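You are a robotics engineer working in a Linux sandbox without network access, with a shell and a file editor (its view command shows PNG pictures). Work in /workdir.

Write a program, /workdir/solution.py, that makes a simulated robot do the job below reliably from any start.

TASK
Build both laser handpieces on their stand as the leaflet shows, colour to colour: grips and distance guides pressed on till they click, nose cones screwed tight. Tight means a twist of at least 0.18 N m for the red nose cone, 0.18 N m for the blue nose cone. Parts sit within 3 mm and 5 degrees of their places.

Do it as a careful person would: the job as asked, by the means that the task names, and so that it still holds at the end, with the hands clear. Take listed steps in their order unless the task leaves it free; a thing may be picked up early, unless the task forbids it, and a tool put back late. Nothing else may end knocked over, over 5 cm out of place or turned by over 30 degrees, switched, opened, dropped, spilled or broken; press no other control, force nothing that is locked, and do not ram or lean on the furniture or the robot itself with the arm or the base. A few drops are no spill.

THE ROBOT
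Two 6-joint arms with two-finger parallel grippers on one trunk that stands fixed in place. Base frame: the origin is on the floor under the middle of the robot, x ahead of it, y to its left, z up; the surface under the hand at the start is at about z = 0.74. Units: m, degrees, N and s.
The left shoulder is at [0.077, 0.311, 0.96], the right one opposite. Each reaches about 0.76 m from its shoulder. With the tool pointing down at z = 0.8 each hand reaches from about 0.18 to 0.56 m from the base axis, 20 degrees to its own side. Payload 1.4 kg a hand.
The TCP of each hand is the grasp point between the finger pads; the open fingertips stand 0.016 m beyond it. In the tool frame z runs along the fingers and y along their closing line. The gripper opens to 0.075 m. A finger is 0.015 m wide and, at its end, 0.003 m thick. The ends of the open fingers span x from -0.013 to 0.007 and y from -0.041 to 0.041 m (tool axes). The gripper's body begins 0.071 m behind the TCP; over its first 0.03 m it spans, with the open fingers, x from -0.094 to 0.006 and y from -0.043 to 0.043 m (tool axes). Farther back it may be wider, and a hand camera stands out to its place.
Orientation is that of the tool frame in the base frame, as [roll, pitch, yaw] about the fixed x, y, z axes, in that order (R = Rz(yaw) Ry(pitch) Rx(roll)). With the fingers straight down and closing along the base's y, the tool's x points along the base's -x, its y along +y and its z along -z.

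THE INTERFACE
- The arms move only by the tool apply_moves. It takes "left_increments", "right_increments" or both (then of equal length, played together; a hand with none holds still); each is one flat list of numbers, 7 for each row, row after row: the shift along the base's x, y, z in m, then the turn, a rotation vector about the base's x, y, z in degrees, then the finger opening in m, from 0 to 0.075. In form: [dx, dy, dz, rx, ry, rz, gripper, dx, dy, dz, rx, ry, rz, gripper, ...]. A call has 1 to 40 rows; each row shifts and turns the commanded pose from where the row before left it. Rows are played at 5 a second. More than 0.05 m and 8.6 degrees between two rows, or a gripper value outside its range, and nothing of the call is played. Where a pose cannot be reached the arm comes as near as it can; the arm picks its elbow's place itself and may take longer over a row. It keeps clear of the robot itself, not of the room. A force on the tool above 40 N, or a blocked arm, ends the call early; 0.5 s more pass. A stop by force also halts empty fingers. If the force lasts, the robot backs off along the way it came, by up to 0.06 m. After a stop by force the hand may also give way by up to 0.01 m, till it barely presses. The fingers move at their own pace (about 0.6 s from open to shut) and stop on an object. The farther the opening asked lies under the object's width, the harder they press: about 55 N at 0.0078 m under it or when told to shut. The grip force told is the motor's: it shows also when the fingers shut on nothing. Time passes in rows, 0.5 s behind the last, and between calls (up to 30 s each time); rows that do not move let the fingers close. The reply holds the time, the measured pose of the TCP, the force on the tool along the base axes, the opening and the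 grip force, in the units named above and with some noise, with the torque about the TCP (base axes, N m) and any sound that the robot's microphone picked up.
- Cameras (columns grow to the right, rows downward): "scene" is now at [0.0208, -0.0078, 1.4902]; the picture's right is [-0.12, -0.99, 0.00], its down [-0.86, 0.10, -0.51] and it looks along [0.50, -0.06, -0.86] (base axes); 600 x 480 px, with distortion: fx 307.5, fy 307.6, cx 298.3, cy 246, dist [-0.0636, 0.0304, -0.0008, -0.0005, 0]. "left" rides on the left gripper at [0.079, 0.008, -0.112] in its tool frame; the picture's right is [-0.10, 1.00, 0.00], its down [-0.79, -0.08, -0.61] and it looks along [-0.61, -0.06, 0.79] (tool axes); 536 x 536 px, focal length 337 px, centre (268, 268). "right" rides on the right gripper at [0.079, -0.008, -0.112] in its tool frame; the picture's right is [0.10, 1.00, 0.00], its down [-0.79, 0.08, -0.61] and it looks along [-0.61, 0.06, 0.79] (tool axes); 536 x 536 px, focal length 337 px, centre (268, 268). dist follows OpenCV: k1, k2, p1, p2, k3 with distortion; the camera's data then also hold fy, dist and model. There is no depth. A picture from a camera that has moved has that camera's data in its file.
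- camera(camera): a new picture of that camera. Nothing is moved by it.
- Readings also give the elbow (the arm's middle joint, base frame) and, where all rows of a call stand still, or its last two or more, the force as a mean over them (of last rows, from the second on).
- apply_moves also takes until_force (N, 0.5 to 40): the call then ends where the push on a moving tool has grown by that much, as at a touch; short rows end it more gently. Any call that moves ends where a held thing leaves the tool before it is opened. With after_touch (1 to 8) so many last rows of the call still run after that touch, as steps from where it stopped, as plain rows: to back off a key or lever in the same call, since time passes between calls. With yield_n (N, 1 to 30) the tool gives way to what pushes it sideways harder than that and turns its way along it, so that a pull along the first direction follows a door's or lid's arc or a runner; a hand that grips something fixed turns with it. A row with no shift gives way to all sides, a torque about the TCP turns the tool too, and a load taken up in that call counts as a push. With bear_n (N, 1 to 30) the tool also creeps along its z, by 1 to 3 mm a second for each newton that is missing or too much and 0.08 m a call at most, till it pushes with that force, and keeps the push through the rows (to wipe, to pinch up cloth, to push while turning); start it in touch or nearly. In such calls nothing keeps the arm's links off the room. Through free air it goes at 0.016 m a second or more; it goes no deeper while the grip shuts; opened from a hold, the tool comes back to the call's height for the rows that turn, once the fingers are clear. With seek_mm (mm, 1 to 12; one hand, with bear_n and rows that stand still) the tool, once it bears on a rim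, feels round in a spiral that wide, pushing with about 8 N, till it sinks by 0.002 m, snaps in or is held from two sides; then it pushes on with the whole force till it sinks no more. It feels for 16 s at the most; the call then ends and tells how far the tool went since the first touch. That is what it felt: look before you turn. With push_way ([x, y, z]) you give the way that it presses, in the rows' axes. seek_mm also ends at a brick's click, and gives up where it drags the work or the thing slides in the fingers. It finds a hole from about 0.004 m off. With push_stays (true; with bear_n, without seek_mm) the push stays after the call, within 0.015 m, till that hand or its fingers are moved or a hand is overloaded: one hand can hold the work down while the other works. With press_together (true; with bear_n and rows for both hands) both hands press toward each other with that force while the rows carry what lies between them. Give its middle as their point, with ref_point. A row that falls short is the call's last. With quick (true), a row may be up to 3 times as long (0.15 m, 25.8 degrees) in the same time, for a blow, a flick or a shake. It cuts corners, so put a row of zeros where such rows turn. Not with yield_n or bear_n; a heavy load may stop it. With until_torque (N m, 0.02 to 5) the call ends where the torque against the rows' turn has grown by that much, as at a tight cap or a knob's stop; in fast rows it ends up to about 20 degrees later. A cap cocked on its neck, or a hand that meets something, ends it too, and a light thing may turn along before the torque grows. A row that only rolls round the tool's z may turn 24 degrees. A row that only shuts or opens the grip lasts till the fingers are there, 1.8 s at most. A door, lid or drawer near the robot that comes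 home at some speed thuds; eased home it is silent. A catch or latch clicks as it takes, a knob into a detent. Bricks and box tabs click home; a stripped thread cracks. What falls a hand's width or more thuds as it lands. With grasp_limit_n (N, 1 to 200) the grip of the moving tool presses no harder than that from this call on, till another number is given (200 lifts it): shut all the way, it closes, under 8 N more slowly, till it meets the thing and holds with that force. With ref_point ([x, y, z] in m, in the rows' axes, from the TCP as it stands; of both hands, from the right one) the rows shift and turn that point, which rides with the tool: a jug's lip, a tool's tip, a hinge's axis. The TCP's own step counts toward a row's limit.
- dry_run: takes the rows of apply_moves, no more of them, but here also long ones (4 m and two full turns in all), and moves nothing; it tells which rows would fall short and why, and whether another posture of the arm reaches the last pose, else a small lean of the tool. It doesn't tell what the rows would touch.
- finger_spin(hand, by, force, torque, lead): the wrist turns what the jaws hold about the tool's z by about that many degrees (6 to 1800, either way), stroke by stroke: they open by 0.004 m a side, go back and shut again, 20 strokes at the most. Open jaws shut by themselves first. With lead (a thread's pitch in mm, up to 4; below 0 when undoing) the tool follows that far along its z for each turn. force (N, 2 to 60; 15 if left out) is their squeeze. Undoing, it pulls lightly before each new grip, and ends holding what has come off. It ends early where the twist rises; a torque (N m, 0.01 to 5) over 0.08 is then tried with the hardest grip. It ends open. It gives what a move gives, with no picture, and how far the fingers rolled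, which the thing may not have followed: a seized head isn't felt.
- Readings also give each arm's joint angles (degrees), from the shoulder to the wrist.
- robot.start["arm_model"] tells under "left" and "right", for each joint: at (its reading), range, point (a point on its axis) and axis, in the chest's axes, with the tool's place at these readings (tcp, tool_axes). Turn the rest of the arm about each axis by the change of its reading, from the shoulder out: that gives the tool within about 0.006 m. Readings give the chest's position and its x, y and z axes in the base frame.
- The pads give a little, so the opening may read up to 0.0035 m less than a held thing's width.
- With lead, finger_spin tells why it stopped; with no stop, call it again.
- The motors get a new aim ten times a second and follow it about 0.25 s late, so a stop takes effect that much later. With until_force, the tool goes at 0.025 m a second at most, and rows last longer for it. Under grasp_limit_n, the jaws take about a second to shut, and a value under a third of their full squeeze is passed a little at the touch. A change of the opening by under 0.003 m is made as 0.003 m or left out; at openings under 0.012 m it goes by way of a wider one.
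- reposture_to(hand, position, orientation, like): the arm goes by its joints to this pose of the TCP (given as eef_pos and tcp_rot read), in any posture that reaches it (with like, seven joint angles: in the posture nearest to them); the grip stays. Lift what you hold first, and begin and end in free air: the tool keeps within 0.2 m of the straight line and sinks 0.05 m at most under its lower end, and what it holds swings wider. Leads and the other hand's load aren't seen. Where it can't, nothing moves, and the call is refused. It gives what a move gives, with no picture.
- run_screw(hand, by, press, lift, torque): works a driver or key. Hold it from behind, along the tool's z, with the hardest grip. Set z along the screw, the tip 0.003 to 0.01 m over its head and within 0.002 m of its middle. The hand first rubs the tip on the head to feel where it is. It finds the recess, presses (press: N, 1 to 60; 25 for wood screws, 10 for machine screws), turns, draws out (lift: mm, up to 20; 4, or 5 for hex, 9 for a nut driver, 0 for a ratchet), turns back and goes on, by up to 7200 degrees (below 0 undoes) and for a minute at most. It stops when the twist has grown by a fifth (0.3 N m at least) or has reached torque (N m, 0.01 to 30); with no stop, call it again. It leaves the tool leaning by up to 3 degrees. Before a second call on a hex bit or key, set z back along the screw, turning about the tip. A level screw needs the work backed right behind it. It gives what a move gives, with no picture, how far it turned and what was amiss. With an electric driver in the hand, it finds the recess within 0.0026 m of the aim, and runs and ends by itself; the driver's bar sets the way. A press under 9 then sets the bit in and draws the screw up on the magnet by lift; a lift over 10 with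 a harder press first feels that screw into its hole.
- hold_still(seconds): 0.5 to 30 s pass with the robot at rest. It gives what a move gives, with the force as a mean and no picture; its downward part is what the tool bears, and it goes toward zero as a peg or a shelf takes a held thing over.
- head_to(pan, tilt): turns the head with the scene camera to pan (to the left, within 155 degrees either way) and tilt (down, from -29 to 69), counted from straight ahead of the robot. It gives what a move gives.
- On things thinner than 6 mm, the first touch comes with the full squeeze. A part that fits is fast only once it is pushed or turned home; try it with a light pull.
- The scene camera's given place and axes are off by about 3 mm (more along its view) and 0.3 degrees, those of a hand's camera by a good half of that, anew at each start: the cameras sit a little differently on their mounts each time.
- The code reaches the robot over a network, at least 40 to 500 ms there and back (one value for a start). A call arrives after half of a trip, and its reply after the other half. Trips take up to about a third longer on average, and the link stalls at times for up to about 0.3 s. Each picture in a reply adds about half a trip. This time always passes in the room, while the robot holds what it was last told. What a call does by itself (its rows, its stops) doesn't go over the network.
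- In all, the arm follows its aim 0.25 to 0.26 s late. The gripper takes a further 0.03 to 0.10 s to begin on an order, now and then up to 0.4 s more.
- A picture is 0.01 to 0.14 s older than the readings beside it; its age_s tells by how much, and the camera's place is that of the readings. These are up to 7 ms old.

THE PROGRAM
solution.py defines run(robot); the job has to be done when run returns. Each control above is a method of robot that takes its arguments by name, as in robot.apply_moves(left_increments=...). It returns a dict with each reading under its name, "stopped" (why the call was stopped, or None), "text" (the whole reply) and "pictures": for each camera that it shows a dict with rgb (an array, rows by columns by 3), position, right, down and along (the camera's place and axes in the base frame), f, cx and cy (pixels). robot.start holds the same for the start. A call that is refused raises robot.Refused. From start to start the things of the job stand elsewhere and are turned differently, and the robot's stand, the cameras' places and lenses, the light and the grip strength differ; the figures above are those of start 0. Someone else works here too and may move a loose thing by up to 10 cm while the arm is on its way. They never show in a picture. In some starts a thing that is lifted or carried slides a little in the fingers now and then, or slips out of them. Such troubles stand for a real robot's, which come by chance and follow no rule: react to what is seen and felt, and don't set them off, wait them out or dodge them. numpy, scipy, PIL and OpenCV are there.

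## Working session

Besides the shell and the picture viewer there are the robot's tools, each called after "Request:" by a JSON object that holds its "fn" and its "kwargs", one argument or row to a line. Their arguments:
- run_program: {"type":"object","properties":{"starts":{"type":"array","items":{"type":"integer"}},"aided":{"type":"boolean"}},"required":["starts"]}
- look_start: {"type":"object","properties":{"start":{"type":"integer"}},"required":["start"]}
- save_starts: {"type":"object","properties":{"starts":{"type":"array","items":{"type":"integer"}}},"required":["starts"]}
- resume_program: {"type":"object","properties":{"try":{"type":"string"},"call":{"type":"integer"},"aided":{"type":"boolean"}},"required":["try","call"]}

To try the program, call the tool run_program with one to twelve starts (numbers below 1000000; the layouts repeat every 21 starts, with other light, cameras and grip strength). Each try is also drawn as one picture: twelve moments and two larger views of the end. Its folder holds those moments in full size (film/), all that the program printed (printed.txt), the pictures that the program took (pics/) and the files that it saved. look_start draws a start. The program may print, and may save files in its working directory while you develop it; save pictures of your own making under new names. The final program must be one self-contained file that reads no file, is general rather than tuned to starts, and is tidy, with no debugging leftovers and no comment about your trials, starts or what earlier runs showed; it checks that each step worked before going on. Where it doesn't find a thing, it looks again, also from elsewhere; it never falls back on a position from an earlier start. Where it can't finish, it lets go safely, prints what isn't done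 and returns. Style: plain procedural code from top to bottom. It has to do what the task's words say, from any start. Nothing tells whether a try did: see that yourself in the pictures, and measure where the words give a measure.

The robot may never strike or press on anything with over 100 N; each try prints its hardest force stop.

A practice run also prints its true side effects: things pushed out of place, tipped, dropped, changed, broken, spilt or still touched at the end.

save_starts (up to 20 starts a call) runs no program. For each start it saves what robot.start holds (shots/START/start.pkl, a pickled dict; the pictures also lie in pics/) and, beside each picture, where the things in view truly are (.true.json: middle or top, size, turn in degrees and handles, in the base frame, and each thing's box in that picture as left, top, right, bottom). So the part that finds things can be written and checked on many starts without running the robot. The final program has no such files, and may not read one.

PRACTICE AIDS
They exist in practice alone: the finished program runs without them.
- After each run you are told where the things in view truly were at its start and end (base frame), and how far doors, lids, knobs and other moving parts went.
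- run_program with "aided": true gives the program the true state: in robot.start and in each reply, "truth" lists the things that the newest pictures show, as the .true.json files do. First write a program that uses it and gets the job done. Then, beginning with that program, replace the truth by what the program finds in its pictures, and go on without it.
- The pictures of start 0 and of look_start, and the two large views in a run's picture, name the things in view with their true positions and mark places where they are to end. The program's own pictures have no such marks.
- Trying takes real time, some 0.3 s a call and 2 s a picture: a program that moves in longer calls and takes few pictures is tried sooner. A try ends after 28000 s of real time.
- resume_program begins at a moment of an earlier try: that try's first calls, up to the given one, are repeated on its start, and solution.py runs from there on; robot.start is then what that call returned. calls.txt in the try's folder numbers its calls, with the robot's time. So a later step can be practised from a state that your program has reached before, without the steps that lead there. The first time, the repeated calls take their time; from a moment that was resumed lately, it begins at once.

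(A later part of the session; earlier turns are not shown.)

View /tmp/m.png

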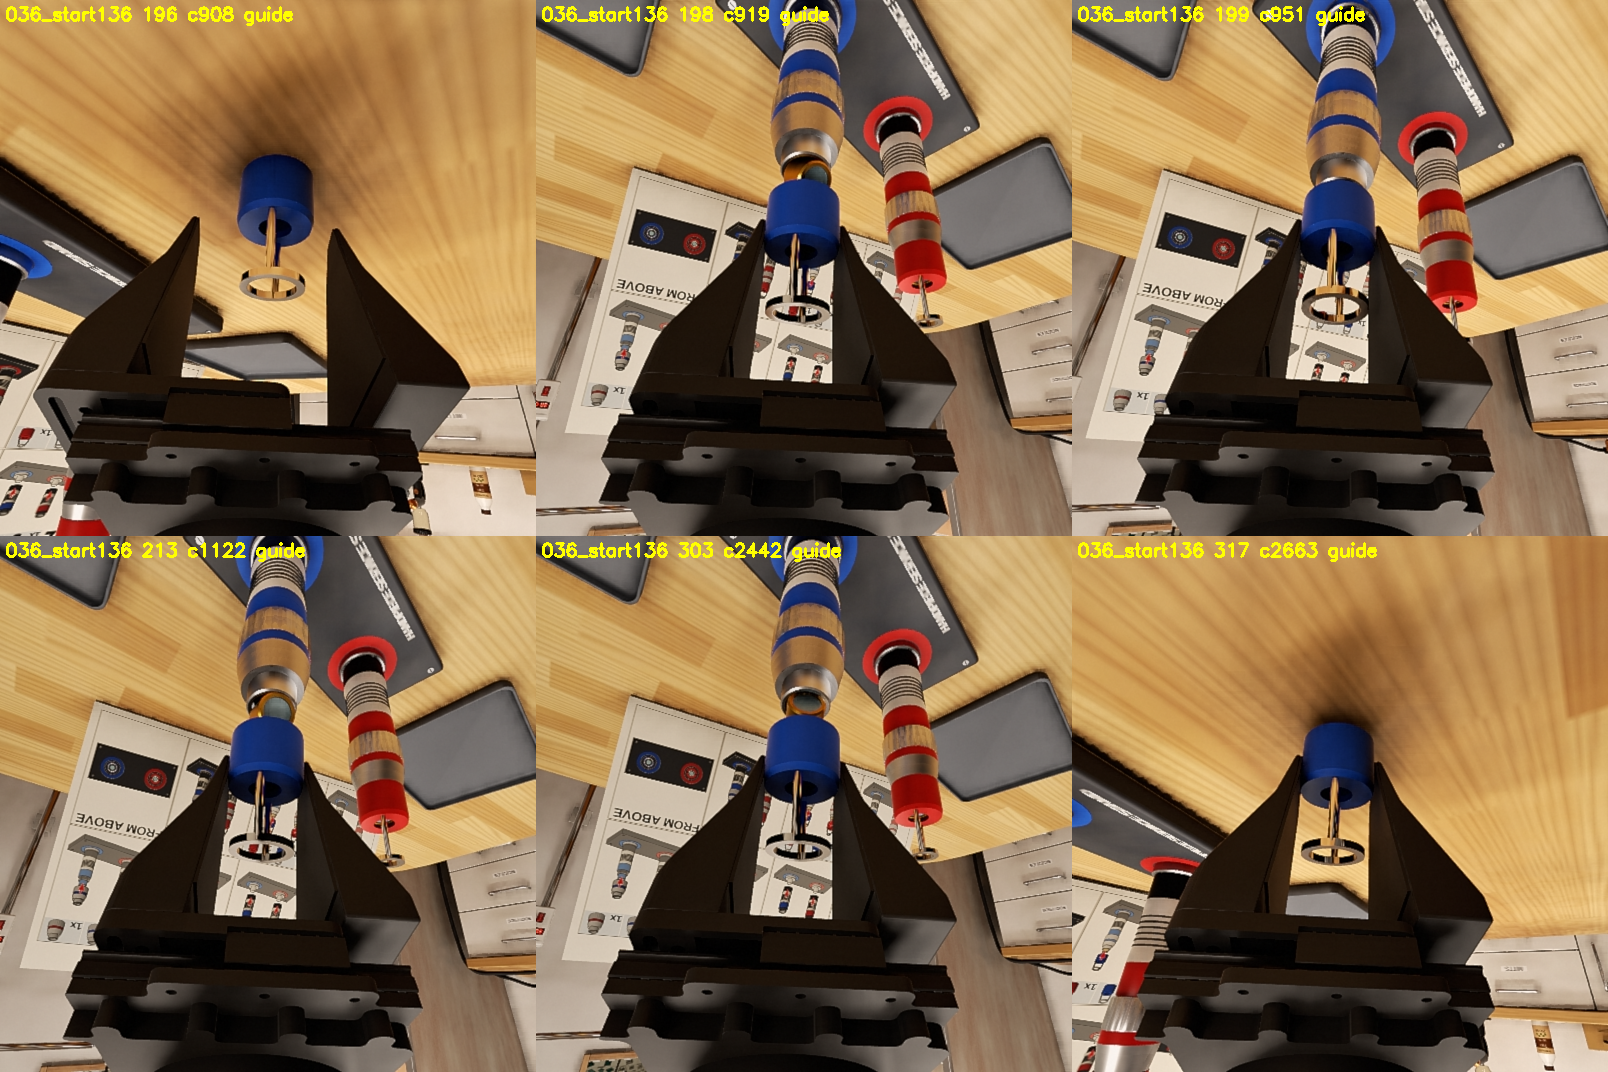

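```bash
cd /workdir && wc -l src/*.py && cat src/a_base.py src/b_move.py
```

```text
  280 src/a_base.py
  120 src/b_move.py
  233 src/c_see.py
   87 src/d_plan.py
  233 src/e_find.py
  449 src/f_work.py
 1402 total
import itertools
from types import SimpleNamespace as Record

import cv2
import numpy as np
from scipy.spatial.transform import Rotation

HANDS = ("left", "right")
COLOURS = ("red", "blue")
SIDE = {"left": 1, "right": -1}
OTHER = {"left": "right", "right": "left"}
UP = np.array([0.0, 0.0, 1.0])
MM = 0.001
OPEN = 0.075
JOINTS = [0, 1, 3, 4, 5, 6]                                # the third reading is a dummy


# ---------------------------------------------------------------- geometry

def rating(option):
    return option[0]


def unit(v):
    return v / np.linalg.norm(v, axis=-1, keepdims=True)


def turn(vector):
    """Rotation matrix of a rotation vector (radians)."""
    return cv2.Rodrigues(np.asarray(vector, float))[0]


def turn_of(matrix):
    return Rotation.from_matrix(matrix).as_rotvec()


def tool_axes(yaw, pitch):
    """Fingers that close level, head for `yaw` and are raised by `pitch` from straight down (degrees)."""
    return turn(np.radians(yaw) * UP) @ turn([0, -np.radians(pitch), 0]) @ np.diag([-1.0, 1.0, -1.0])


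def heading(v):
    return np.degrees(np.arctan2(v[1], v[0]))


def level(yaw):
    return np.array([np.cos(np.radians(yaw)), np.sin(np.radians(yaw)), 0.0])


# ---------------------------------------------------------------- arm model

PLAY = np.radians([0.15, 0.0, 0.0, 0.0, 0.06, 0.04])       # gear play of the joints that gravity does not load
STICK = np.radians([0.38, 0.55, 0.50, 0.55, 0.45, 0.35])   # how far a motor stays behind its command
SAG = np.radians([0.0, 0.025, 0.07, 0.21, 0.6, 0.0])       # bend per N m of weight
DROOP = np.radians([0.0, 0.52, 0.43, 0.35, 0.0, -0.23])    # bend under the arm's usual weight
STIFFNESS = np.array([80.0, 80.0, 80.0, 20.0, 20.0, 20.0])  # N m per radian between command and motor
LINK_KG = np.array([1.47, 0.98, 0.47, 0.4, 0.7])


def make_arm(start, hand):
    model = start["arm_model"][hand]
    chest = np.array(start["chest position"])
    arm = Record(hand=hand, at=np.radians(model["at"])[JOINTS], range=np.radians(model["range"])[JOINTS],
                 points=np.array(model["point"])[JOINTS] + chest, axes=unit(np.array(model["axis"])[JOINTS]),
                 tcp=np.array(model["tcp"]) + chest,
                 tool=Rotation.from_matrix(np.array(model["tool_axes"]).T).as_matrix(),
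                 offset=np.zeros(6), base=np.zeros(6), mount=np.zeros(6),
                 play=np.zeros(6), way=np.ones(6), grip=OPEN, width=OPEN, held=None)
    arm.range[2] = np.radians([25, 158])                   # a straighter elbow steers badly, a tighter one meets the arm
    arm.q = arm.command = read_joints(arm, start)
    arm.home = np.radians([0, 40, 100, 30, 90, 0])
    position, axes = forward(arm, arm.q)[:2]
    picture = start["pictures"][hand]
    arm.eye = axes.T @ (picture["position"] - position)
    arm.eye_axes = axes.T @ picture_axes(picture)
    return arm


def picture_axes(picture):
    return Rotation.from_matrix(np.array([picture["right"], picture["down"], picture["along"]]).T).as_matrix()


def forward(arm, q):
    """Tool position and axes, Jacobian and joint points at the joint angles q."""
    rotation, shift, points, axes = np.eye(3), np.zeros(3), [], []
    for point, axis, angle in zip(arm.points, arm.axes, q - arm.at):
        points.append(rotation @ point + shift)
        axes.append(rotation @ axis)
        step = turn(axes[-1] * angle)
        rotation, shift = step @ rotation, step @ (shift - points[-1]) + points[-1]
    position, points, axes = rotation @ arm.tcp + shift, np.array(points), np.array(axes)
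    return position, rotation @ arm.tool, np.vstack([np.cross(axes, position - points).T, axes.T]), points


def inverse(arm, position, axes, q):
    """Joint angles near q for a tool pose, and how far they miss it."""
    weight = np.array([1, 1, 1, 0.2, 0.2, 0.2])
    for _ in range(40):
        p, r, jacobian, _ = forward(arm, q)
        miss = weight * np.r_[position - p, turn_of(axes @ r.T)]
        if np.linalg.norm(miss) < 1e-6:
            break
        jacobian = weight[:, None] * jacobian
        step = np.linalg.solve(jacobian.T @ jacobian + 1e-5 * np.eye(6), jacobian.T @ miss)
        q = q + step * min(1, 0.3 / np.abs(step).max())
    return q, np.linalg.norm(miss)


def read_joints(arm, reply):
    """Motor angles from the rounded joint and pose readings together."""
    q = np.radians(reply[arm.hand + "_joint angles"])[JOINTS]
    axes = Rotation.from_euler("xyz", reply[arm.hand + "_tcp_rot"], degrees=True).as_matrix()
    p, r, jacobian, _ = forward(arm, q)
    weight = np.array([10, 10, 10, 1, 1, 1])
    miss = weight * np.r_[reply[arm.hand + "_eef_pos"] - p, turn_of(axes @ r.T)]
    jacobian = weight[:, None] * jacobian
    return q + np.linalg.solve(jacobian.T @ jacobian + np.eye(6), jacobian.T @ miss)


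def bend(arm, q):
    """What the links truly stand at beyond the motor angles q: zero offsets and sag."""
    position, _, jacobian, points = forward(arm, q)
    masses = np.array([(points[1] + points[2]) / 2, (points[2] + points[3]) / 2, (points[3] + points[4]) / 2,
                       points[5], (points[5] + position) / 2])
    torque = [jacobian[3:, j] @ np.cross(LINK_KG[max(j - 1, 0):] @ (masses[max(j - 1, 0):] - points[j]), -9.81 * UP)
              for j in range(6)]
    return arm.offset + DROOP + SAG * (np.array(torque) - [0, 7.4, 5.8, 0.8, 0, 0])


def seat(arm):
    """How the arm's foot truly sits: a rotation and a shift from the model's frame into the room."""
    rotation = turn(arm.base[3:] + np.radians([0, -0.8, 0]))
    return rotation, arm.points[0] - rotation @ arm.points[0] + arm.base[:3] + [3 * MM, 0, 1.5 * MM]


def true_pose(arm, q, play):
    position, axes, jacobian, _ = forward(arm, q + bend(arm, q) + play)
    rotation, shift = seat(arm)
    return rotation @ position + shift, rotation @ axes, jacobian


def tool_pose(arm):
    """Where the tool truly is."""
    return true_pose(arm, arm.q, arm.play)[:2]


def motors_for(arm, position, axes, q=None):
    """Motor angles that truly bring the tool to a pose, and the least room (degrees) left to a joint's end."""
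    rotation, shift = seat(arm)
    q, miss = inverse(arm, rotation.T @ (position - shift), rotation.T @ axes, arm.q if q is None else q)
    q = q - bend(arm, q - arm.offset - DROOP)
    room = np.degrees(np.minimum(q - arm.range[:, 0], arm.range[:, 1] - q) * [1, 1, 0.4, 1, 1, 1]).min()
    return q, (room if miss < 1e-4 else -90.0)


def place_view(arm, view, extra=0.0):
    """Sets the true place and axes of a hand camera's view from the motor angles that it was taken at."""
    view.tool, view.tool_axes, view.jacobian = true_pose(arm, view.q, view.play + extra)
    view.eye = view.tool + view.tool_axes @ (arm.eye + arm.mount[:3])
    view.axes = view.tool_axes @ turn(arm.mount[3:]) @ arm.eye_axes


def make_view(arm, picture):
    view = Record(hand=arm.hand, rgb=picture["rgb"], f=picture["f"], play=arm.play.copy(), grip=arm.width,
                  centre=np.array([picture["cx"], picture["cy"]]) - 0.5)
    axes = picture_axes(picture) @ arm.eye_axes.T
    view.q = inverse(arm, picture["position"] - axes @ arm.eye, axes, arm.q)[0]
    place_view(arm, view)
    return view


def project(view, points):
    local = (points - view.eye) @ view.axes
    return view.centre + view.f * local[..., :2] / np.maximum(local[..., 2:], 0.01)


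def camera_rays(view, pixels):
    pixels = np.asarray(pixels, float)
    return unit(np.concatenate([(pixels - view.centre) / view.f, np.ones(pixels.shape[:-1] + (1,))], -1))


# ---------------------------------------------------------------- calibration

FINGER = [[(7.5, 0, 16), (-3, 0, 16), (7.5, 3, 16), (-3, 3, 16), (8.5, 4, 0), (-40, 0, -26), (10, 0, -26), (10, 12, -26)],
          [(-40, 0, -26), (10, 0, -26), (10, 12, -26), (-62, 0, -43), (13, 0, -62), (13, 24, -56), (13, 24, -66), (-62, 24, -60)],
          [(-62, 0, -43), (-92, 0, -50), (-92, 0, -66), (13, 0, -62), (13, 24, -66), (-92, 24, -60)]]
FINGERTIP = np.array([6.0, 38.6, 12.8]) * MM
BODY = [(x, y, z) for x in (-94, 8) for y in (-43, 43) for z in (-64, -92)]


def hand_mask(view):
    """The pixels that the view's own hand covers."""
    mask = np.zeros(view.rgb.shape[:2], np.uint8)
    pieces = [BODY] + [(np.array(piece) + [0, view.grip / 2 / MM, 0]) * [1, side, 1] for piece in FINGER for side in (1, -1)]
    for piece in pieces:
        pixels = project(view, view.tool + MM * np.array(piece) @ view.tool_axes.T)
        cv2.fillConvexPoly(mask, cv2.convexHull(np.int32(np.round(pixels))), 1)
    return cv2.dilate(mask, np.ones((3, 3), np.uint8)) > 0


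def find_fingertips(views):
    """The rays (camera axes) to the ends of the two open fingers, from their outline against many backgrounds."""
    view, rays = views[0], []
    grey = np.percentile([cv2.cvtColor(v.rgb, cv2.COLOR_RGB2GRAY) for v in views], 80, axis=0).astype(np.float32)
    for side in (1, -1):
        guess = project(view, view.tool + view.tool_axes @ (FINGERTIP * [1, side, 1]))
        grid = guess + np.stack(np.meshgrid(np.arange(-24, 24, 0.2), np.arange(-16, 32, 0.2)), -1)
        patch = cv2.remap(grey, grid.astype(np.float32), None, cv2.INTER_LINEAR)
        dark = np.uint8(patch < 0.6 * np.percentile(patch, 10) + 0.4 * np.percentile(patch, 75))
        _, labels, sizes, _ = cv2.connectedComponentsWithStats(cv2.morphologyEx(dark, cv2.MORPH_OPEN, np.ones((15, 15))))
        finger = grid[labels == 1 + sizes[1:, cv2.CC_STAT_AREA].argmax()]
        rays.append(camera_rays(view, finger[np.argsort(finger[:, 1])[:1500]].mean(0)))
    return np.array(rays)


def match_views(views):
    """Pairs of rays (camera axes) that show the same spot of the room in two views."""
    sift, found = cv2.SIFT_create(1200, contrastThreshold=0.02), []
    for view in views:
        free = cv2.erode(np.uint8(~hand_mask(view)), np.ones((11, 11), np.uint8))
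        spots, marks = sift.detectAndCompute(cv2.cvtColor(view.rgb, cv2.COLOR_RGB2GRAY), free)
        found.append((camera_rays(view, np.reshape([s.pt for s in spots], (-1, 2))),
                      unit(np.sqrt(marks)) if spots else np.zeros((0, 128))))
    pairs = []
    for (i, (rays_i, marks_i)), (j, (rays_j, marks_j)) in itertools.combinations(enumerate(found), 2):
        if min(len(marks_i), len(marks_j)) < 10:
            continue
        distance = np.sqrt(np.maximum(2 - 2 * marks_i @ marks_j.T, 0))
        best, two = distance.argmin(1), np.partition(distance, 1, axis=1)[:, :2]
        good = np.flatnonzero((two[:, 0] < 0.75 * two[:, 1]) & (distance.argmin(0)[best] == np.arange(len(best))))
        if len(good) >= 12:
            pairs += [np.r_[i, j, rays_i[k], rays_j[best[k]]] for k in good[np.argsort(two[good, 0])[:120]]]
    pairs = np.array(pairs).reshape(-1, 8)
    return pairs[:, 0].astype(int), pairs[:, 1].astype(int), pairs[:, 2:5], pairs[:, 5:]


def ray_miss(eye_a, a, eye_b, b):
    """The angles by which pairs of rays miss each other."""
    base = eye_b - eye_a
    return np.sum(base * np.cross(a, b), 1) / np.sqrt(np.sum(np.cross(base, a) ** 2 + np.cross(base, b) ** 2, 1) + 1e-9)


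def calibrate(arms, views):
    """Finds the joints' zero offsets and the seats of arms and cameras at which all views agree."""
    first, second, rays_a, rays_b = match_views(views)
    each = np.r_[np.radians([0.5, 0.35, 0.3, 2.2, 1.6, 1.6]), [2 * MM, 1.2 * MM, 2.5 * MM], np.radians([0.12] * 3),
                 [9 * MM, 2.5 * MM, 1.7 * MM], np.radians([0.12, 0.3, 0.01])]
    spread = np.r_[each, each, np.radians([0.03] * 6 * len(views))]
    x = np.zeros(len(spread))
    normal, pull = np.diag(spread ** -2), np.zeros(len(x))
    for at, arm in zip((6, 24), arms.values()):
        tips = find_fingertips([view for view in views if view.hand == arm.hand]) @ arm.eye_axes.T
        for ray, way in zip(tips, FINGERTIP * [[1, 1, 1], [1, -1, 1]] - arm.eye):
            across = np.cross(ray, np.eye(3))
            slope = np.c_[across, across @ np.cross(way, np.eye(3))] / (0.1 * MM)
            normal[at:at + 6, at:at + 6] += slope.T @ slope
            pull[at:at + 6] += slope.T @ across @ way / (0.1 * MM)
    for tolerance in np.r_[np.geomspace(30, 0.6, 24), [0.6] * 6] / views[0].f:
        chain = np.zeros((len(views), 6, len(x)))
        for k, view in enumerate(views):
            arm, at, own = arms[view.hand], 18 * HANDS.index(view.hand), 36 + 6 * k
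            arm.offset, arm.mount, arm.base = x[at:at + 18].copy().reshape(3, 6)
            place_view(arm, view, x[own:own + 6])
            moved = view.jacobian.copy()
            moved[:3] += np.cross(moved[3:].T, view.eye - view.tool).T
            chain[k, :, at:at + 6] = chain[k, :, own:own + 6] = moved
            chain[k, :3, at + 6:at + 9] = chain[k, 3:, at + 9:at + 12] = view.tool_axes
            chain[k, :, at + 12:at + 18] = np.eye(6)
            chain[k, :3, at + 15:at + 18] = np.cross(np.eye(3), view.eye - arm.points[0]).T
        eyes, axes = np.array([v.eye for v in views]), np.array([v.axes for v in views])
        state = [eyes[first], np.einsum("nij,nj->ni", axes[first], rays_a),
                 eyes[second], np.einsum("nij,nj->ni", axes[second], rays_b)]
        miss, slopes = ray_miss(*state), []
        for slot, nudge in itertools.product(range(4), 1e-6 * np.eye(3)):
            nudged = list(state)
            nudged[slot] = state[slot] + (np.cross(nudge, state[slot]) if slot % 2 else nudge)
            slopes.append((ray_miss(*nudged) - miss) / 1e-6)
        jacobian = np.einsum("kn,nkx->nx", slopes[:6], chain[first]) + np.einsum("kn,nkx->nx", slopes[6:], chain[second])
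        weighted = jacobian.T / (1 + (miss / tolerance) ** 2) ** 2 / tolerance ** 2
        x -= np.linalg.solve(weighted @ jacobian + normal, weighted @ miss + normal @ x - pull)


# ---------------------------------------------------------------- moving

def take_in(job, reply):
    """Keeps the arms' state in step with a reply."""
    job.reply = reply
    job.clicks += any(line.startswith("heard") and ("snap" in line or "click" in line) for line in reply["text"].split("\n"))
    for arm in job.arms.values():
        q = read_joints(arm, reply)
        arm.play = np.clip(arm.play - (q - arm.q), -PLAY, PLAY)
        arm.q, arm.width = q, reply[arm.hand + "_grip_width"]
    return reply


def send(job, arm, commands, pace=0.035, rest=0, **options):
    """Leads the motors' command through the given joint angles, by `pace` metres a row at most."""
    rows, (p0, r0) = [], forward(arm, arm.command)[:2]
    for command in commands:
        p1, r1 = forward(arm, command)[:2]
        shift, spin = p1 - p0, np.degrees(turn_of(r1 @ r0.T))
        count = int(max(np.linalg.norm(shift) / pace, np.linalg.norm(spin) / 7)) + 1
        rows += [np.r_[shift / count, spin / count, arm.grip]] * count
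        p0, r0 = p1, r1
    rows += [np.r_[np.zeros(6), arm.grip]] * rest
    arm.command = commands[-1]
    for first in range(0, len(rows), 40):
        flat = [float(value) for row in rows[first:first + 40] for value in row]
        reply = take_in(job, job.robot.apply_moves(**{arm.hand + "_increments": flat}, **options))
        if reply["stopped"] or "out of reach" in reply["text"]:
            arm.command = arm.q if reply["stopped"] else np.clip(arm.command, arm.q - STICK, arm.q + STICK)
            return False
    return True


def follow(job, arm, way, force=0.0, **options):
    """Takes the motors through the joint angles of `way`, leading them by their friction and by a downward force."""
    commands = []
    for before, q in zip([arm.q] + way, way):
        arm.way = np.where(np.abs(q - before) > np.radians(0.1), np.sign(q - before), arm.way)
        commands.append(q + arm.way * STICK + lead_for(arm, q, -force * UP))
    return send(job, arm, commands, rest=1, **options)


def reach_for(arm, position, axes, q):
    """Room, motor angles and axes for a pose, with the fingers raised or lowered as far as the arm needs."""
    options = []
    for raised in [*range(0, 41, 4), *range(-4, -21, -4)]:
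        tilted = axes @ turn([0, -np.radians(raised), 0])
        found, room = motors_for(arm, position, tilted, q)
        options.append((room, found, tilted))
        if room > 3:
            break
    return max(options, key=rating)


def between(start, start_axes, end, end_axes, step):
    """Tool poses on the straight way between two, at most `step` metres and 7 degrees apart."""
    swing = turn_of(end_axes @ start_axes.T)
    count = int(max(np.linalg.norm(end - start) / step, np.degrees(np.linalg.norm(swing)) / 6.5)) + 1
    return [(start + share * (end - start), turn(share * swing) @ start_axes) for share in np.arange(1, count + 1) / count]


def move(job, arm, position, axes, step=0.008):
    """One straight move of the tool through free air."""
    way = [arm.q]
    for pose in between(*tool_pose(arm), position, axes, step):
        room, q, _ = reach_for(arm, *pose, way[-1])
        way += [q] * bool(room > 0)
    return len(way) > 1 and follow(job, arm, way[1:])


def nudge(job, arm, own, goal, axes, depth=1.0):
    """One small step that brings the point `own` (tool frame) toward `goal`.

    Friction makes a joint that turns back imprecise, so the step prefers joints that keep their way."""
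    position, now, jacobian = true_pose(arm, arm.q, arm.play)
    jacobian[:3] += np.cross(jacobian[3:].T, now @ own).T
    weight = np.array([1, 1, depth, 0.05, 0.05, 0.015])
    miss, jacobian = weight * np.r_[goal - position - now @ own, turn_of(axes @ now.T)], weight[:, None] * jacobian
    options = []
    for free in itertools.product((0, 1), repeat=6):
        part = jacobian * free
        step = np.linalg.solve(part.T @ part + 2e-4 * np.eye(6), part.T @ miss)
        options.append((np.sum((part @ step - miss) ** 2) + MM ** 2 * np.sum(step * arm.way < 0), step))
    step = min(options, key=rating)[1]
    back = step * arm.way < 0
    arm.way = np.where(back, -arm.way, arm.way)
    lead = (arm.command - arm.q) * arm.way
    extra = np.where(back, np.maximum(0.4 * STICK - lead, 0), 0) + (step != 0) * (PLAY + arm.play * arm.way)
    return send(job, arm, [arm.command + 0.85 * step + arm.way * extra], 0.01, rest=1)


def off_goal(arm, own, goal):
    position, axes = tool_pose(arm)
    return position + axes @ own - goal


def settle(job, arm, own, goal, axes, within):
    """Nudges till the point `own` stands at the goal. Tells whether it does."""
    for _ in range(8):
        if np.linalg.norm(off_goal(arm, own, goal)) < within:
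            return True
        nudge(job, arm, own, goal, axes)
    return np.linalg.norm(off_goal(arm, own, goal)) < 2 * within


def lead_for(arm, q, force):
    """How far the command has to lead the soft joints so that the fingertips push with a force."""
    _, axes, jacobian, _ = forward(arm, q)
    return (jacobian[:3].T + np.cross(jacobian[3:].T, axes @ PAD)) @ force / STIFFNESS


def set_grip(job, arm, opening, **options):
    arm.grip = opening
    return send(job, arm, [arm.command], rest=1, **options)


def look(job, arm):
    return prepare(make_view(arm, job.robot.camera(camera=arm.hand)["pictures"][arm.hand]))
```

```bash
cd /workdir && cat src/c_see.py src/d_plan.py
```

```text
# ---------------------------------------------------------------- the parts (sizes in mm)

def band(radius, heights, angles=(-50, 0, 50)):
    return [(radius, height, angle) for height in heights for angle in angles]


AROUND = tuple(range(0, 360, 30))
# Edges round a part's axis: their angles from the side that faces the eye, and whether they show from above and from below.
ARCS = {"near": (np.linspace(-66, 66, 17), True, True), "far": (np.linspace(105, 255, 17), True, False),
        "foot": (np.linspace(-66, 66, 17), True, False), "brow": (np.linspace(-66, 66, 17), False, True),
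        "round": (np.arange(0, 360, 7.5), True, False), "under": (np.arange(0, 360, 10), False, True)}
KINDS = {
    "ring": Record(title="ring of the stand", radius=30, girth=20, height=26, hub=13, solid=[(20, 0, 7), (9.4, 7, 26)],
                   tinted=band(25.5, [0], AROUND[:5] + AROUND[8:]),
                   plain=band(35, [0], AROUND) + band(15, [7], AROUND[::2]),
                   edges=[("round", 29.9, 0, "tint"), ("far", 19.5, 6.8), ("near", 20, 6.8), ("wall", 9.4, 9, 9.4, 23),
                          ("far", 8, 25.7), ("near", 8, 26.1)]),
    "grip": Record(title="grip", radius=17.4, girth=17.5, height=97, hub=48, solid=[(17.4, 0, 85), (14.3, 85, 97)],
                   tinted=band(17.4, [68, 75, 82]),
                   plain=band(17.4, [10, 35, 57], [0]) + band(23, [70, 80], [-90, 90]),
                   edges=[("wall", 17.35, 66, 17.35, 84, "tint"), ("wall", 17.3, 2, 17.3, 63), ("wall", 14.3, 87, 14.3, 96),
                          ("near", 17.4, 64.7, "tint"), ("near", 14.3, 85.4, "tint"), ("near", 17.4, 20), ("foot", 17.4, 0),
                          ("under", 17, 0)]),
    "cone": Record(title="nose cone", radius=19.5, girth=19.5, height=52, hub=15, solid=[(19.4, 0, 28), (17, 28, 36), (11.9, 36, 52)],
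                   tinted=band(18.8, [22], [-60, -30, 0, 30, 60]),
                   plain=band(19.5, [11]) + band(17, [33]) + band(25, [22], [-90, 90]),
                   edges=[("near", 18.8, 18.6, "tint"), ("near", 18.8, 25.5, "tint"), ("wall", 19.3, 2, 19.3, 17),
                          ("wall", 18.25, 27, 15.5, 39), ("wall", 11.9, 42, 11.9, 50), ("far", 11.6, 51.3),
                          ("near", 15.2, 39.8), ("foot", 19.4, 0), ("under", 19.2, 0), ("under", 14.8, 0)]),
    "focus": Record(title="focus lens", radius=10.75, girth=11, height=25, hub=12.5, solid=[(10.75, 0, 25)],
                    tinted=band(10.75, [15, 21]),
                    plain=band(10.75, [4], [-30, 30]) + band(16, [14, 22], [-90, 90]),
                    edges=[("wall", 10.75, 1, 10.75, 24), ("near", 10.75, 11.5), ("foot", 10.75, 0), ("brow", 10.6, 24.7),
                           ("far", 10.3, 25), ("round", 7.6, 24.6), ("under", 10.6, 0)]),
    "tip": Record(title="tip lens", radius=8.75, girth=9, height=15, hub=7.5, solid=[(8.75, 0, 15)],
                  tinted=band(8.75, [3.5, 10.5]),
                  plain=band(14, [3, 11], [-90, 90]) + band(14, [0], [-30, 30]),
                  edges=[("wall", 8.72, 1, 8.72, 13), ("foot", 8.75, 0), ("round", 6.3, 15.2),
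                         ("brow", 8.6, 14.7), ("under", 8.6, 0)]),
    "guide": Record(title="distance guide", radius=16, girth=16, height=54, hub=12, solid=[(16, 0, 25)],
                    tinted=band(16, [4, 11, 18], [-60, 0, 60]),
                    plain=band(21, [5, 17], [-90, 90]) + band(22, [0], [-30, 30]),
                    edges=[("wall", 16, 1, 16, 21, "tint"), ("foot", 16, 0, "tint"), ("far", 15, 25.4),
                           ("round", 6.7, 25.5), ("brow", 15.7, 24.5, "tint"), ("under", 15.8, 0), ("under", 12.2, 0)])}


# ---------------------------------------------------------------- seeing

def prepare(view):
    """Adds the linear colours, the colour maps and the mask of the own hand to a view."""
    rgb = view.rgb.astype(np.float32)
    view.soft = cv2.GaussianBlur((rgb / 255) ** 2, (0, 0), 0.7)
    r, g, b = cv2.split(cv2.GaussianBlur(rgb, (0, 0), 0.7))
    yellow = np.clip((np.minimum(g, 0.9 * r) - b) / (g + 25), 0, 1)
    wood = np.minimum(cv2.medianBlur(np.uint8(255 * yellow), 91) / np.float32(255), 0.4)
    view.tint = {"red": np.clip(((r - np.maximum(g, b)) / (r + 25) - 0.33) / 0.22, 0, 1),
                 "blue": np.clip(((b - np.maximum(r, 0.8 * g)) / (b + 25) - 0.2) / 0.2, 0, 1),
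                 "gold": np.clip((yellow - np.maximum(wood + 0.12, 0.2)) / (0.2 - 0.25 * wood), 0, 1)}
    view.hidden = hand_mask(view)
    return view


def without(view, parts):
    """A copy of a view with the known parts wiped from its colour maps."""
    tint = {colour: image.copy() for colour, image in view.tint.items()}
    for part in parts:
        heights = [h for _, h, _ in part.kind.tinted]
        ends = part.foot + MM * np.outer([min(heights) - 4, min(max(heights) + 15, part.kind.height)], part.axis)
        spoke = unit(np.cross(part.axis, view.eye - part.foot)) * (part.kind.radius + 2) * MM
        points = np.array([end + turn(np.radians(angle) * part.axis) @ spoke for end in ends for angle in AROUND])
        if ((points - view.eye) @ view.axes[:, 2] > 0.03).all():
            cv2.fillConvexPoly(tint[part.colour], cv2.convexHull(np.int32(project(view, points))), 0)
    return Record(**{**vars(view), "tint": tint})


def sample(image, pixels):
    flat = pixels.reshape(-1, 2).astype(np.float32)
    padded = np.pad(flat, ((0, -len(flat) % 1024), (0, 0))).reshape(-1, 1024, 2)
    values = cv2.remap(image, padded, None, cv2.INTER_LINEAR, borderMode=cv2.BORDER_REPLICATE)
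    return values.reshape((-1,) + image.shape[2:])[:len(flat)].reshape(pixels.shape[:-1] + image.shape[2:])


def in_sight(view, pixels, border=3):
    height, width = view.hidden.shape
    x, y = np.round(pixels[..., 0]).astype(int), np.round(pixels[..., 1]).astype(int)
    inside = (x >= border) & (x < width - border) & (y >= border) & (y < height - border)
    return inside & ~view.hidden[np.clip(y, 0, height - 1), np.clip(x, 0, width - 1)]


def likeness(views, kind, colour, feet, axes=UP):
    """How well the colours in the views agree with a part at each of the feet (1 at best)."""
    r, h, angle = np.array(kind.tinted + kind.plain, float).T
    own = MM * np.c_[r * np.cos(np.radians(angle)), r * np.sin(np.radians(angle)), h]
    total, weights, axes = np.zeros(len(feet)), np.full(len(feet), 0.3), axes + 0 * feet
    for view in views:
        across = unit(np.cross(axes, view.eye - feet))
        pixels = project(view, feet[:, None] + own @ np.stack([np.cross(across, axes), across, axes], 1))
        seen = in_sight(view, pixels)
        weight = (seen.mean(1) > 0.8) * np.minimum(1, 0.3 / np.linalg.norm(view.eye - feet, axis=1)) ** 2
        tinted, plain = np.split(sample(view.tint[colour], pixels) * seen, [len(kind.tinted)], axis=1)
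        total += weight * (tinted.mean(1) - 1.2 * np.sqrt(np.mean(plain ** 2, 1)))
        weights += weight
    return total / weights


def box(*sides):
    """Offsets on a grid, given for x, y and z as (reach, step) in mm."""
    return MM * np.array(list(itertools.product(*(np.arange(-reach, reach + 0.01, step) for reach, step in sides))))


def underside(kind, axis):
    """How far below its foot a part with this axis reaches."""
    return MM * max(r * np.linalg.norm(axis[:2]) - h * axis[2] for r, *ends in kind.solid for h in ends)


def tinted_height(kind):
    return MM * np.mean([h for _, h, _ in kind.tinted])


def search(views, kind, colour, floor, axis=UP, count=4):
    """The likeliest (likeness, foot) of a part with this axis that rests on something at about the height `floor`."""
    spot, guesses = tinted_height(kind) * axis, []
    for view in views:
        _, _, sizes, middles = cv2.connectedComponentsWithStats(np.uint8((view.tint[colour] > 0.5) & ~view.hidden))
        rays = camera_rays(view, middles[1:][sizes[1:, cv2.CC_STAT_AREA] > 25]) @ view.axes.T
        rays = rays[rays[:, 2] < -0.15]
        guesses += list(view.eye + rays * ((floor + underside(kind, axis) + spot[2] - view.eye[2]) / rays[:, 2:]) - spot)
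    feet = (np.reshape(guesses, (-1, 1, 3)) + box((16, 8), (16, 8), (0, 1))).reshape(-1, 3)
    feet = np.unique(np.round(feet[(np.abs(feet[:, :2] - [0.48, 0]) < [0.3, 0.65]).all(1)] / 0.004), axis=0) * 0.004
    scores, found = likeness(views, kind, colour, feet, axis) if len(feet) else [], []
    while len(found) < count and len(feet):
        near = feet[scores.argmax()] + box((8, 2), (8, 2), (9, 3))
        fine = likeness(views, kind, colour, near, axis)
        found.append((fine.max(), near[fine >= fine.max() - 0.04].mean(0)))
        apart = np.linalg.norm((feet - found[-1][1])[:, :2], axis=1) > 0.02
        feet, scores = feet[apart], scores[apart]
    return found


def outline(edges, foot, axis, eye):
    """Points on the visible edges of a turned part, a second point outside each, and the edge that each belongs to."""
    rise = (eye - foot) @ axis
    far = np.linalg.norm(eye - foot - rise * axis)
    front = (eye - foot - rise * axis) / far
    across = np.cross(axis, front)
    rows = []
    for number, (form, *size) in enumerate(edges):
        if form != "wall" and not ARCS[form][1 if rise > size[1] * MM else 2]:
            continue
        if form == "wall":
            r0, h0, r1, h1 = np.array(size[:4]) * MM
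            share = np.tile(np.linspace(0, 1, int((size[3] - size[1]) / 1.2) + 2), 2)
            r, h, slope = r0 + share * (r1 - r0), h0 + share * (h1 - h0), (r1 - r0) / (h1 - h0)
            angle = np.arccos(np.clip((r + slope * (rise - h)) / far, -1, 1)) * np.repeat([1, -1], len(share) // 2)
            along, outward = np.c_[slope + 0 * r, 1 + 0 * r, 0 * r], np.c_[1 + 0 * r, 0 * r]
        else:
            angle = np.radians(ARCS[form][0])
            r, h = size[0] * MM + 0 * angle, size[1] * MM + 0 * angle
            along = np.c_[0 * r, 0 * r, 1 + 0 * r]
        rows.append(np.c_[r, h, angle, along, number + 0 * r])
    r, h, angle, d_r, d_h, d_angle, number = np.concatenate(rows).T[..., None]
    out = np.cos(angle) * front + np.sin(angle) * across
    return foot + r * out + h * axis, d_r * out + d_h * axis + d_angle * np.cross(axis, out), number[:, 0].astype(int)


def covered(eye, points, parts):
    """Which of the points are hidden from the eye by one of the parts."""
    hidden = np.zeros(len(points), bool)
    for part in parts:
        start, rays = eye - part.foot, points - eye
        rise, climb = start @ part.axis, rays @ part.axis + 1e-9
        start, rays = start - rise * part.axis, rays - np.outer(climb, part.axis)
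        for radius, *ends in MM * np.array(part.kind.solid):
            enter, leave = np.sort(np.clip([(end - rise) / climb for end in ends], 0, 1), axis=0)
            share = np.clip(-rays @ start / np.sum(rays ** 2, 1), enter, leave)
            hidden |= (leave > enter) & (np.linalg.norm(start + share[:, None] * rays, axis=1) < radius + MM)
    return hidden


def edge_offsets(view, edges, colour, foot, axis, reach, others=()):
    """Looks across each predicted edge point for the edge in the picture.

    Returns the points, the picture normals, how far off the edge lies (pixels) and how clear it is (0 to 1)."""
    points, tangents, number = outline(edges, foot, axis, view.eye)
    pixels = project(view, points)
    normals = unit(project(view, points + 1e-4 * tangents) - pixels + 1e-12) @ np.array([[0, 1], [-1, 0]])
    steps = np.arange(-reach - 1.5, reach + 1.6, 0.5)
    line = pixels[:, None] + steps[:, None] * normals[:, None]
    colours, tint = sample(view.soft, line), sample(view.tint[colour], line)
    contrast = np.linalg.norm(colours[:, 2:] - colours[:, :-2], axis=2)[:, 1:-1]
    light = np.linalg.norm(colours[:, 4:] + colours[:, :-4], axis=2) + 0.05
    tinted = np.array([edge[-1] == "tint" for edge in edges])[number]
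    gate = np.where(tinted[:, None], np.abs(tint[:, 4:] - tint[:, :-4]), 1.0)
    peak = (contrast[:, 1:-1] >= contrast[:, 2:]) & (contrast[:, 1:-1] > contrast[:, :-2])
    clear = np.clip(contrast / light / 0.09, 0, 1) ** 2 * np.clip(gate / 0.4, 0, 1)
    score = peak * (clear * (contrast / light) ** 0.3 * np.exp(-0.5 * (steps[2:-2] / reach) ** 2))[:, 1:-1]
    best, each = score.argmax(1) + 1, np.arange(len(points))
    low, top, high = (contrast[each, best + k] for k in (-1, 0, 1))
    offset = steps[2:-2][best] + 0.25 * (high - low) / np.maximum(2 * top - low - high, 1e-9)
    seen = in_sight(view, line[:, [0, -1]]).all(1) & ((points - view.eye) @ view.axes[:, 2] > 0.03)
    seen &= ~covered(view.eye, points, others)
    found = score.max(1) > 0
    return points[seen], normals[seen], np.where(found, offset, 0)[seen], (found * clear[each, best])[seen]


def leeway(across, up, lean=0.0, spin=0.0):
    """The ways (shift and turn) in which a part may be off a first guess: mm and degrees."""
    return np.diag(np.r_[MM * across, MM * across, MM * up, np.radians([lean, lean, spin])])


def fit_part(views, edges, colour, foot, axis=UP, ways=leeway(5, 5), reach=5.0, others=()):
    """Fits a turned part's foot point and axis to the edges in the views. Each of the `ways` is one standard deviation."""
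    x, first_foot, first_axis = np.zeros(len(ways)), foot, axis
    for window in [reach, reach, max(reach * 0.6, 2), max(reach * 0.6, 2), 2.0, 2.0, 1.5, 1.5]:
        normal, pull, support, count = np.eye(len(ways)), -x, 0.0, 0
        for view in views:
            if np.abs(project(view, foot + np.outer([0, 0.03, 0.08], axis)) - view.centre).max(1).min() > 300:
                continue
            points, normals, offsets, clear = edge_offsets(view, edges, colour, foot, axis, window, others)
            if len(points) < 8:
                continue
            shift = np.stack([np.sum((project(view, points + 1e-5 * d) - project(view, points)) * normals, 1) / 1e-5
                              for d in np.eye(3)], 1)
            jacobian = np.c_[shift, np.cross(points - foot, shift)] @ ways.T
            weight = clear / (1 + (offsets / (0.4 * window)) ** 2)
            normal += (jacobian.T * weight) @ jacobian
            pull += (jacobian.T * weight) @ offsets
            support, count = support + np.sum(clear * (np.abs(offsets) < 1)), count + len(points)
        x = x + np.linalg.solve(normal, pull)
        foot, axis = first_foot + x @ ways[:, :3], turn(x @ ways[:, 3:]) @ first_axis
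    return Record(foot=foot, axis=axis, share=support / max(count, 1), support=support)


# ---------------------------------------------------------------- keeping clear

def lattice(corners, step):
    """Points on the lines between all pairs of the corners, about `step` mm apart."""
    points = np.concatenate([np.linspace(a, b, 40) for a, b in itertools.combinations(np.array(corners, float), 2)])
    return MM * points[np.unique(np.round(points / step), axis=0, return_index=True)[1]]


FINGER_POINTS = np.concatenate([MM * np.array(FINGER[0])] + [lattice(piece, step) for piece, step in zip(FINGER, (9, 16, 24))])
HAND_POINTS = np.concatenate([
    lattice(BODY, 24),
    lattice([(x, y, z) for x, z in ((55, -107), (67, -96), (81, -100), (91, -115), (80, -127)) for y in (-22, 22)], 14),
    lattice([(-14, 0, -110), (60, 0, -110)], 12),
    lattice([(-44 + 34 * np.cos(a), 34 * np.sin(a), z) for a in np.arange(0, 6, 1.047) for z in (-92, -230)], 30)])
PAD = np.array([2.0, 0.0, 11.0]) * MM                      # the point between the fingertips that a part's axis passes


def clearance(job, arm, position, axes, opening, skip=(), load=None):
    """How far the hand and its load keep from the parts, the table, the arm's own foot and the robot's stand."""
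    finger = FINGER_POINTS + [0, opening / 2, 0]
    own = np.concatenate([finger, finger * [1, -1, 1], HAND_POINTS])
    points, margin = position + own @ axes.T, np.zeros(len(own))
    eye = position + axes @ arm.eye - arm.points[0]
    least = min(points[own[:, 2] < -0.02, 2].min() - job.table - 0.004,
                np.linalg.norm(eye[:2]) - np.interp(eye[2], [-0.04, 0.01], [0.165, 0.09]),
                4 * np.maximum(points[:, 0] - 0.172, points[:, 2] - 0.86).min())
    if load is not None:
        points = np.r_[points, position + (load.own + np.outer([0, 0.02, 0.04], load.own_axis)) @ axes.T]
        margin = np.r_[margin, [load.kind.radius * MM] * 3]
    for part in job.parts:
        if part is not arm.held:
            first = 2 * len(finger) if any(part is other for other in skip) else 0
            last = -3 if first and load is not None else None
            away = points[first:last] - part.foot
            along = away @ part.axis
            side = np.linalg.norm(away - np.outer(along, part.axis), axis=1) - margin[first:last] - part.kind.girth * MM
            least = min(least, np.max([side, along - part.kind.height * MM, -along], axis=0).min())
    return least


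def grasps(job, arm, point, opening, pitch, skip):
    """Rates the headings from which the hand can hold a point with this pitch. Returns (cost, yaw), the best first."""
    straight, rated = heading(point - arm.points[0]), []
    for swing in (0, 12, -12, 25, -25, 40, -40, 55, -55):
        axes = tool_axes(straight + swing, pitch)
        position = point - axes @ PAD
        room = min(motors_for(arm, position + lift, axes, arm.home)[1] for lift in (0.012 * level(straight), 0.045 * UP))
        if room > 3:
            gap = clearance(job, arm, position, axes, opening, skip)
            rated.append((abs(swing) / 25 + max(0, 12 - room) / 3 + (max(0, 0.022 - gap) / 0.006) ** 2, straight + swing))
    return sorted(rated) or [(np.inf, straight)]


def route(job, arm, position, axes):
    """The joint angles along a clear way to a pose: up, across and down. None where there is no such way."""
    start, start_axes = tool_pose(arm)
    base, options = arm.points[0] * [1, 1, 0], []
    for top, back in itertools.product((0.0, 0.03, 0.06, 0.1, 0.15), (0.0, 0.06, 0.12)):
        height = max(start[2], position[2]) + top
        ends = [np.r_[p[:2], height] - back * unit((p - base) * [1, 1, 0]) for p in (start, position)]
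        for corners in ([start, *ends, position], [start, ends[0], position, position], [start, start, ends[1], position]):
            options.append((np.linalg.norm(np.diff(corners, axis=0), axis=1).sum(), corners))
    best, ease = (-np.inf, None), max(0.02, 0.015 - clearance(job, arm, start, start_axes, arm.width, load=arm.held))
    for _, corners in sorted(options, key=rating):
        stops = list(zip(corners, (start_axes, start_axes, axes, axes)))
        gap, way = np.inf, [arm.q]
        for p, r in (pose for a, b in zip(stops, stops[1:]) for pose in between(*a, *b, 0.02)):
            room, q, r = reach_for(arm, p, r, way[-1])
            allowed = max(0, ease - 0.5 * np.linalg.norm(p - start), 0.02 - 0.5 * np.linalg.norm(p - position))
            gap = min(gap, clearance(job, arm, p, r, arm.width, load=arm.held) + allowed) if room > 0 else -np.inf
            if gap <= best[0]:
                break
            way.append(q)
        else:
            best = (gap, way[1:])
        if best[0] > 0.022:
            break
    note('route', best[0])
    return best[1] if best[0] > 0.008 else None


def travel(job, arm, position, axes):
    """Takes the hand to a pose by a clear way. Tells whether it got there."""
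    way = route(job, arm, position, axes)
    return way is not None and follow(job, arm, way)
```

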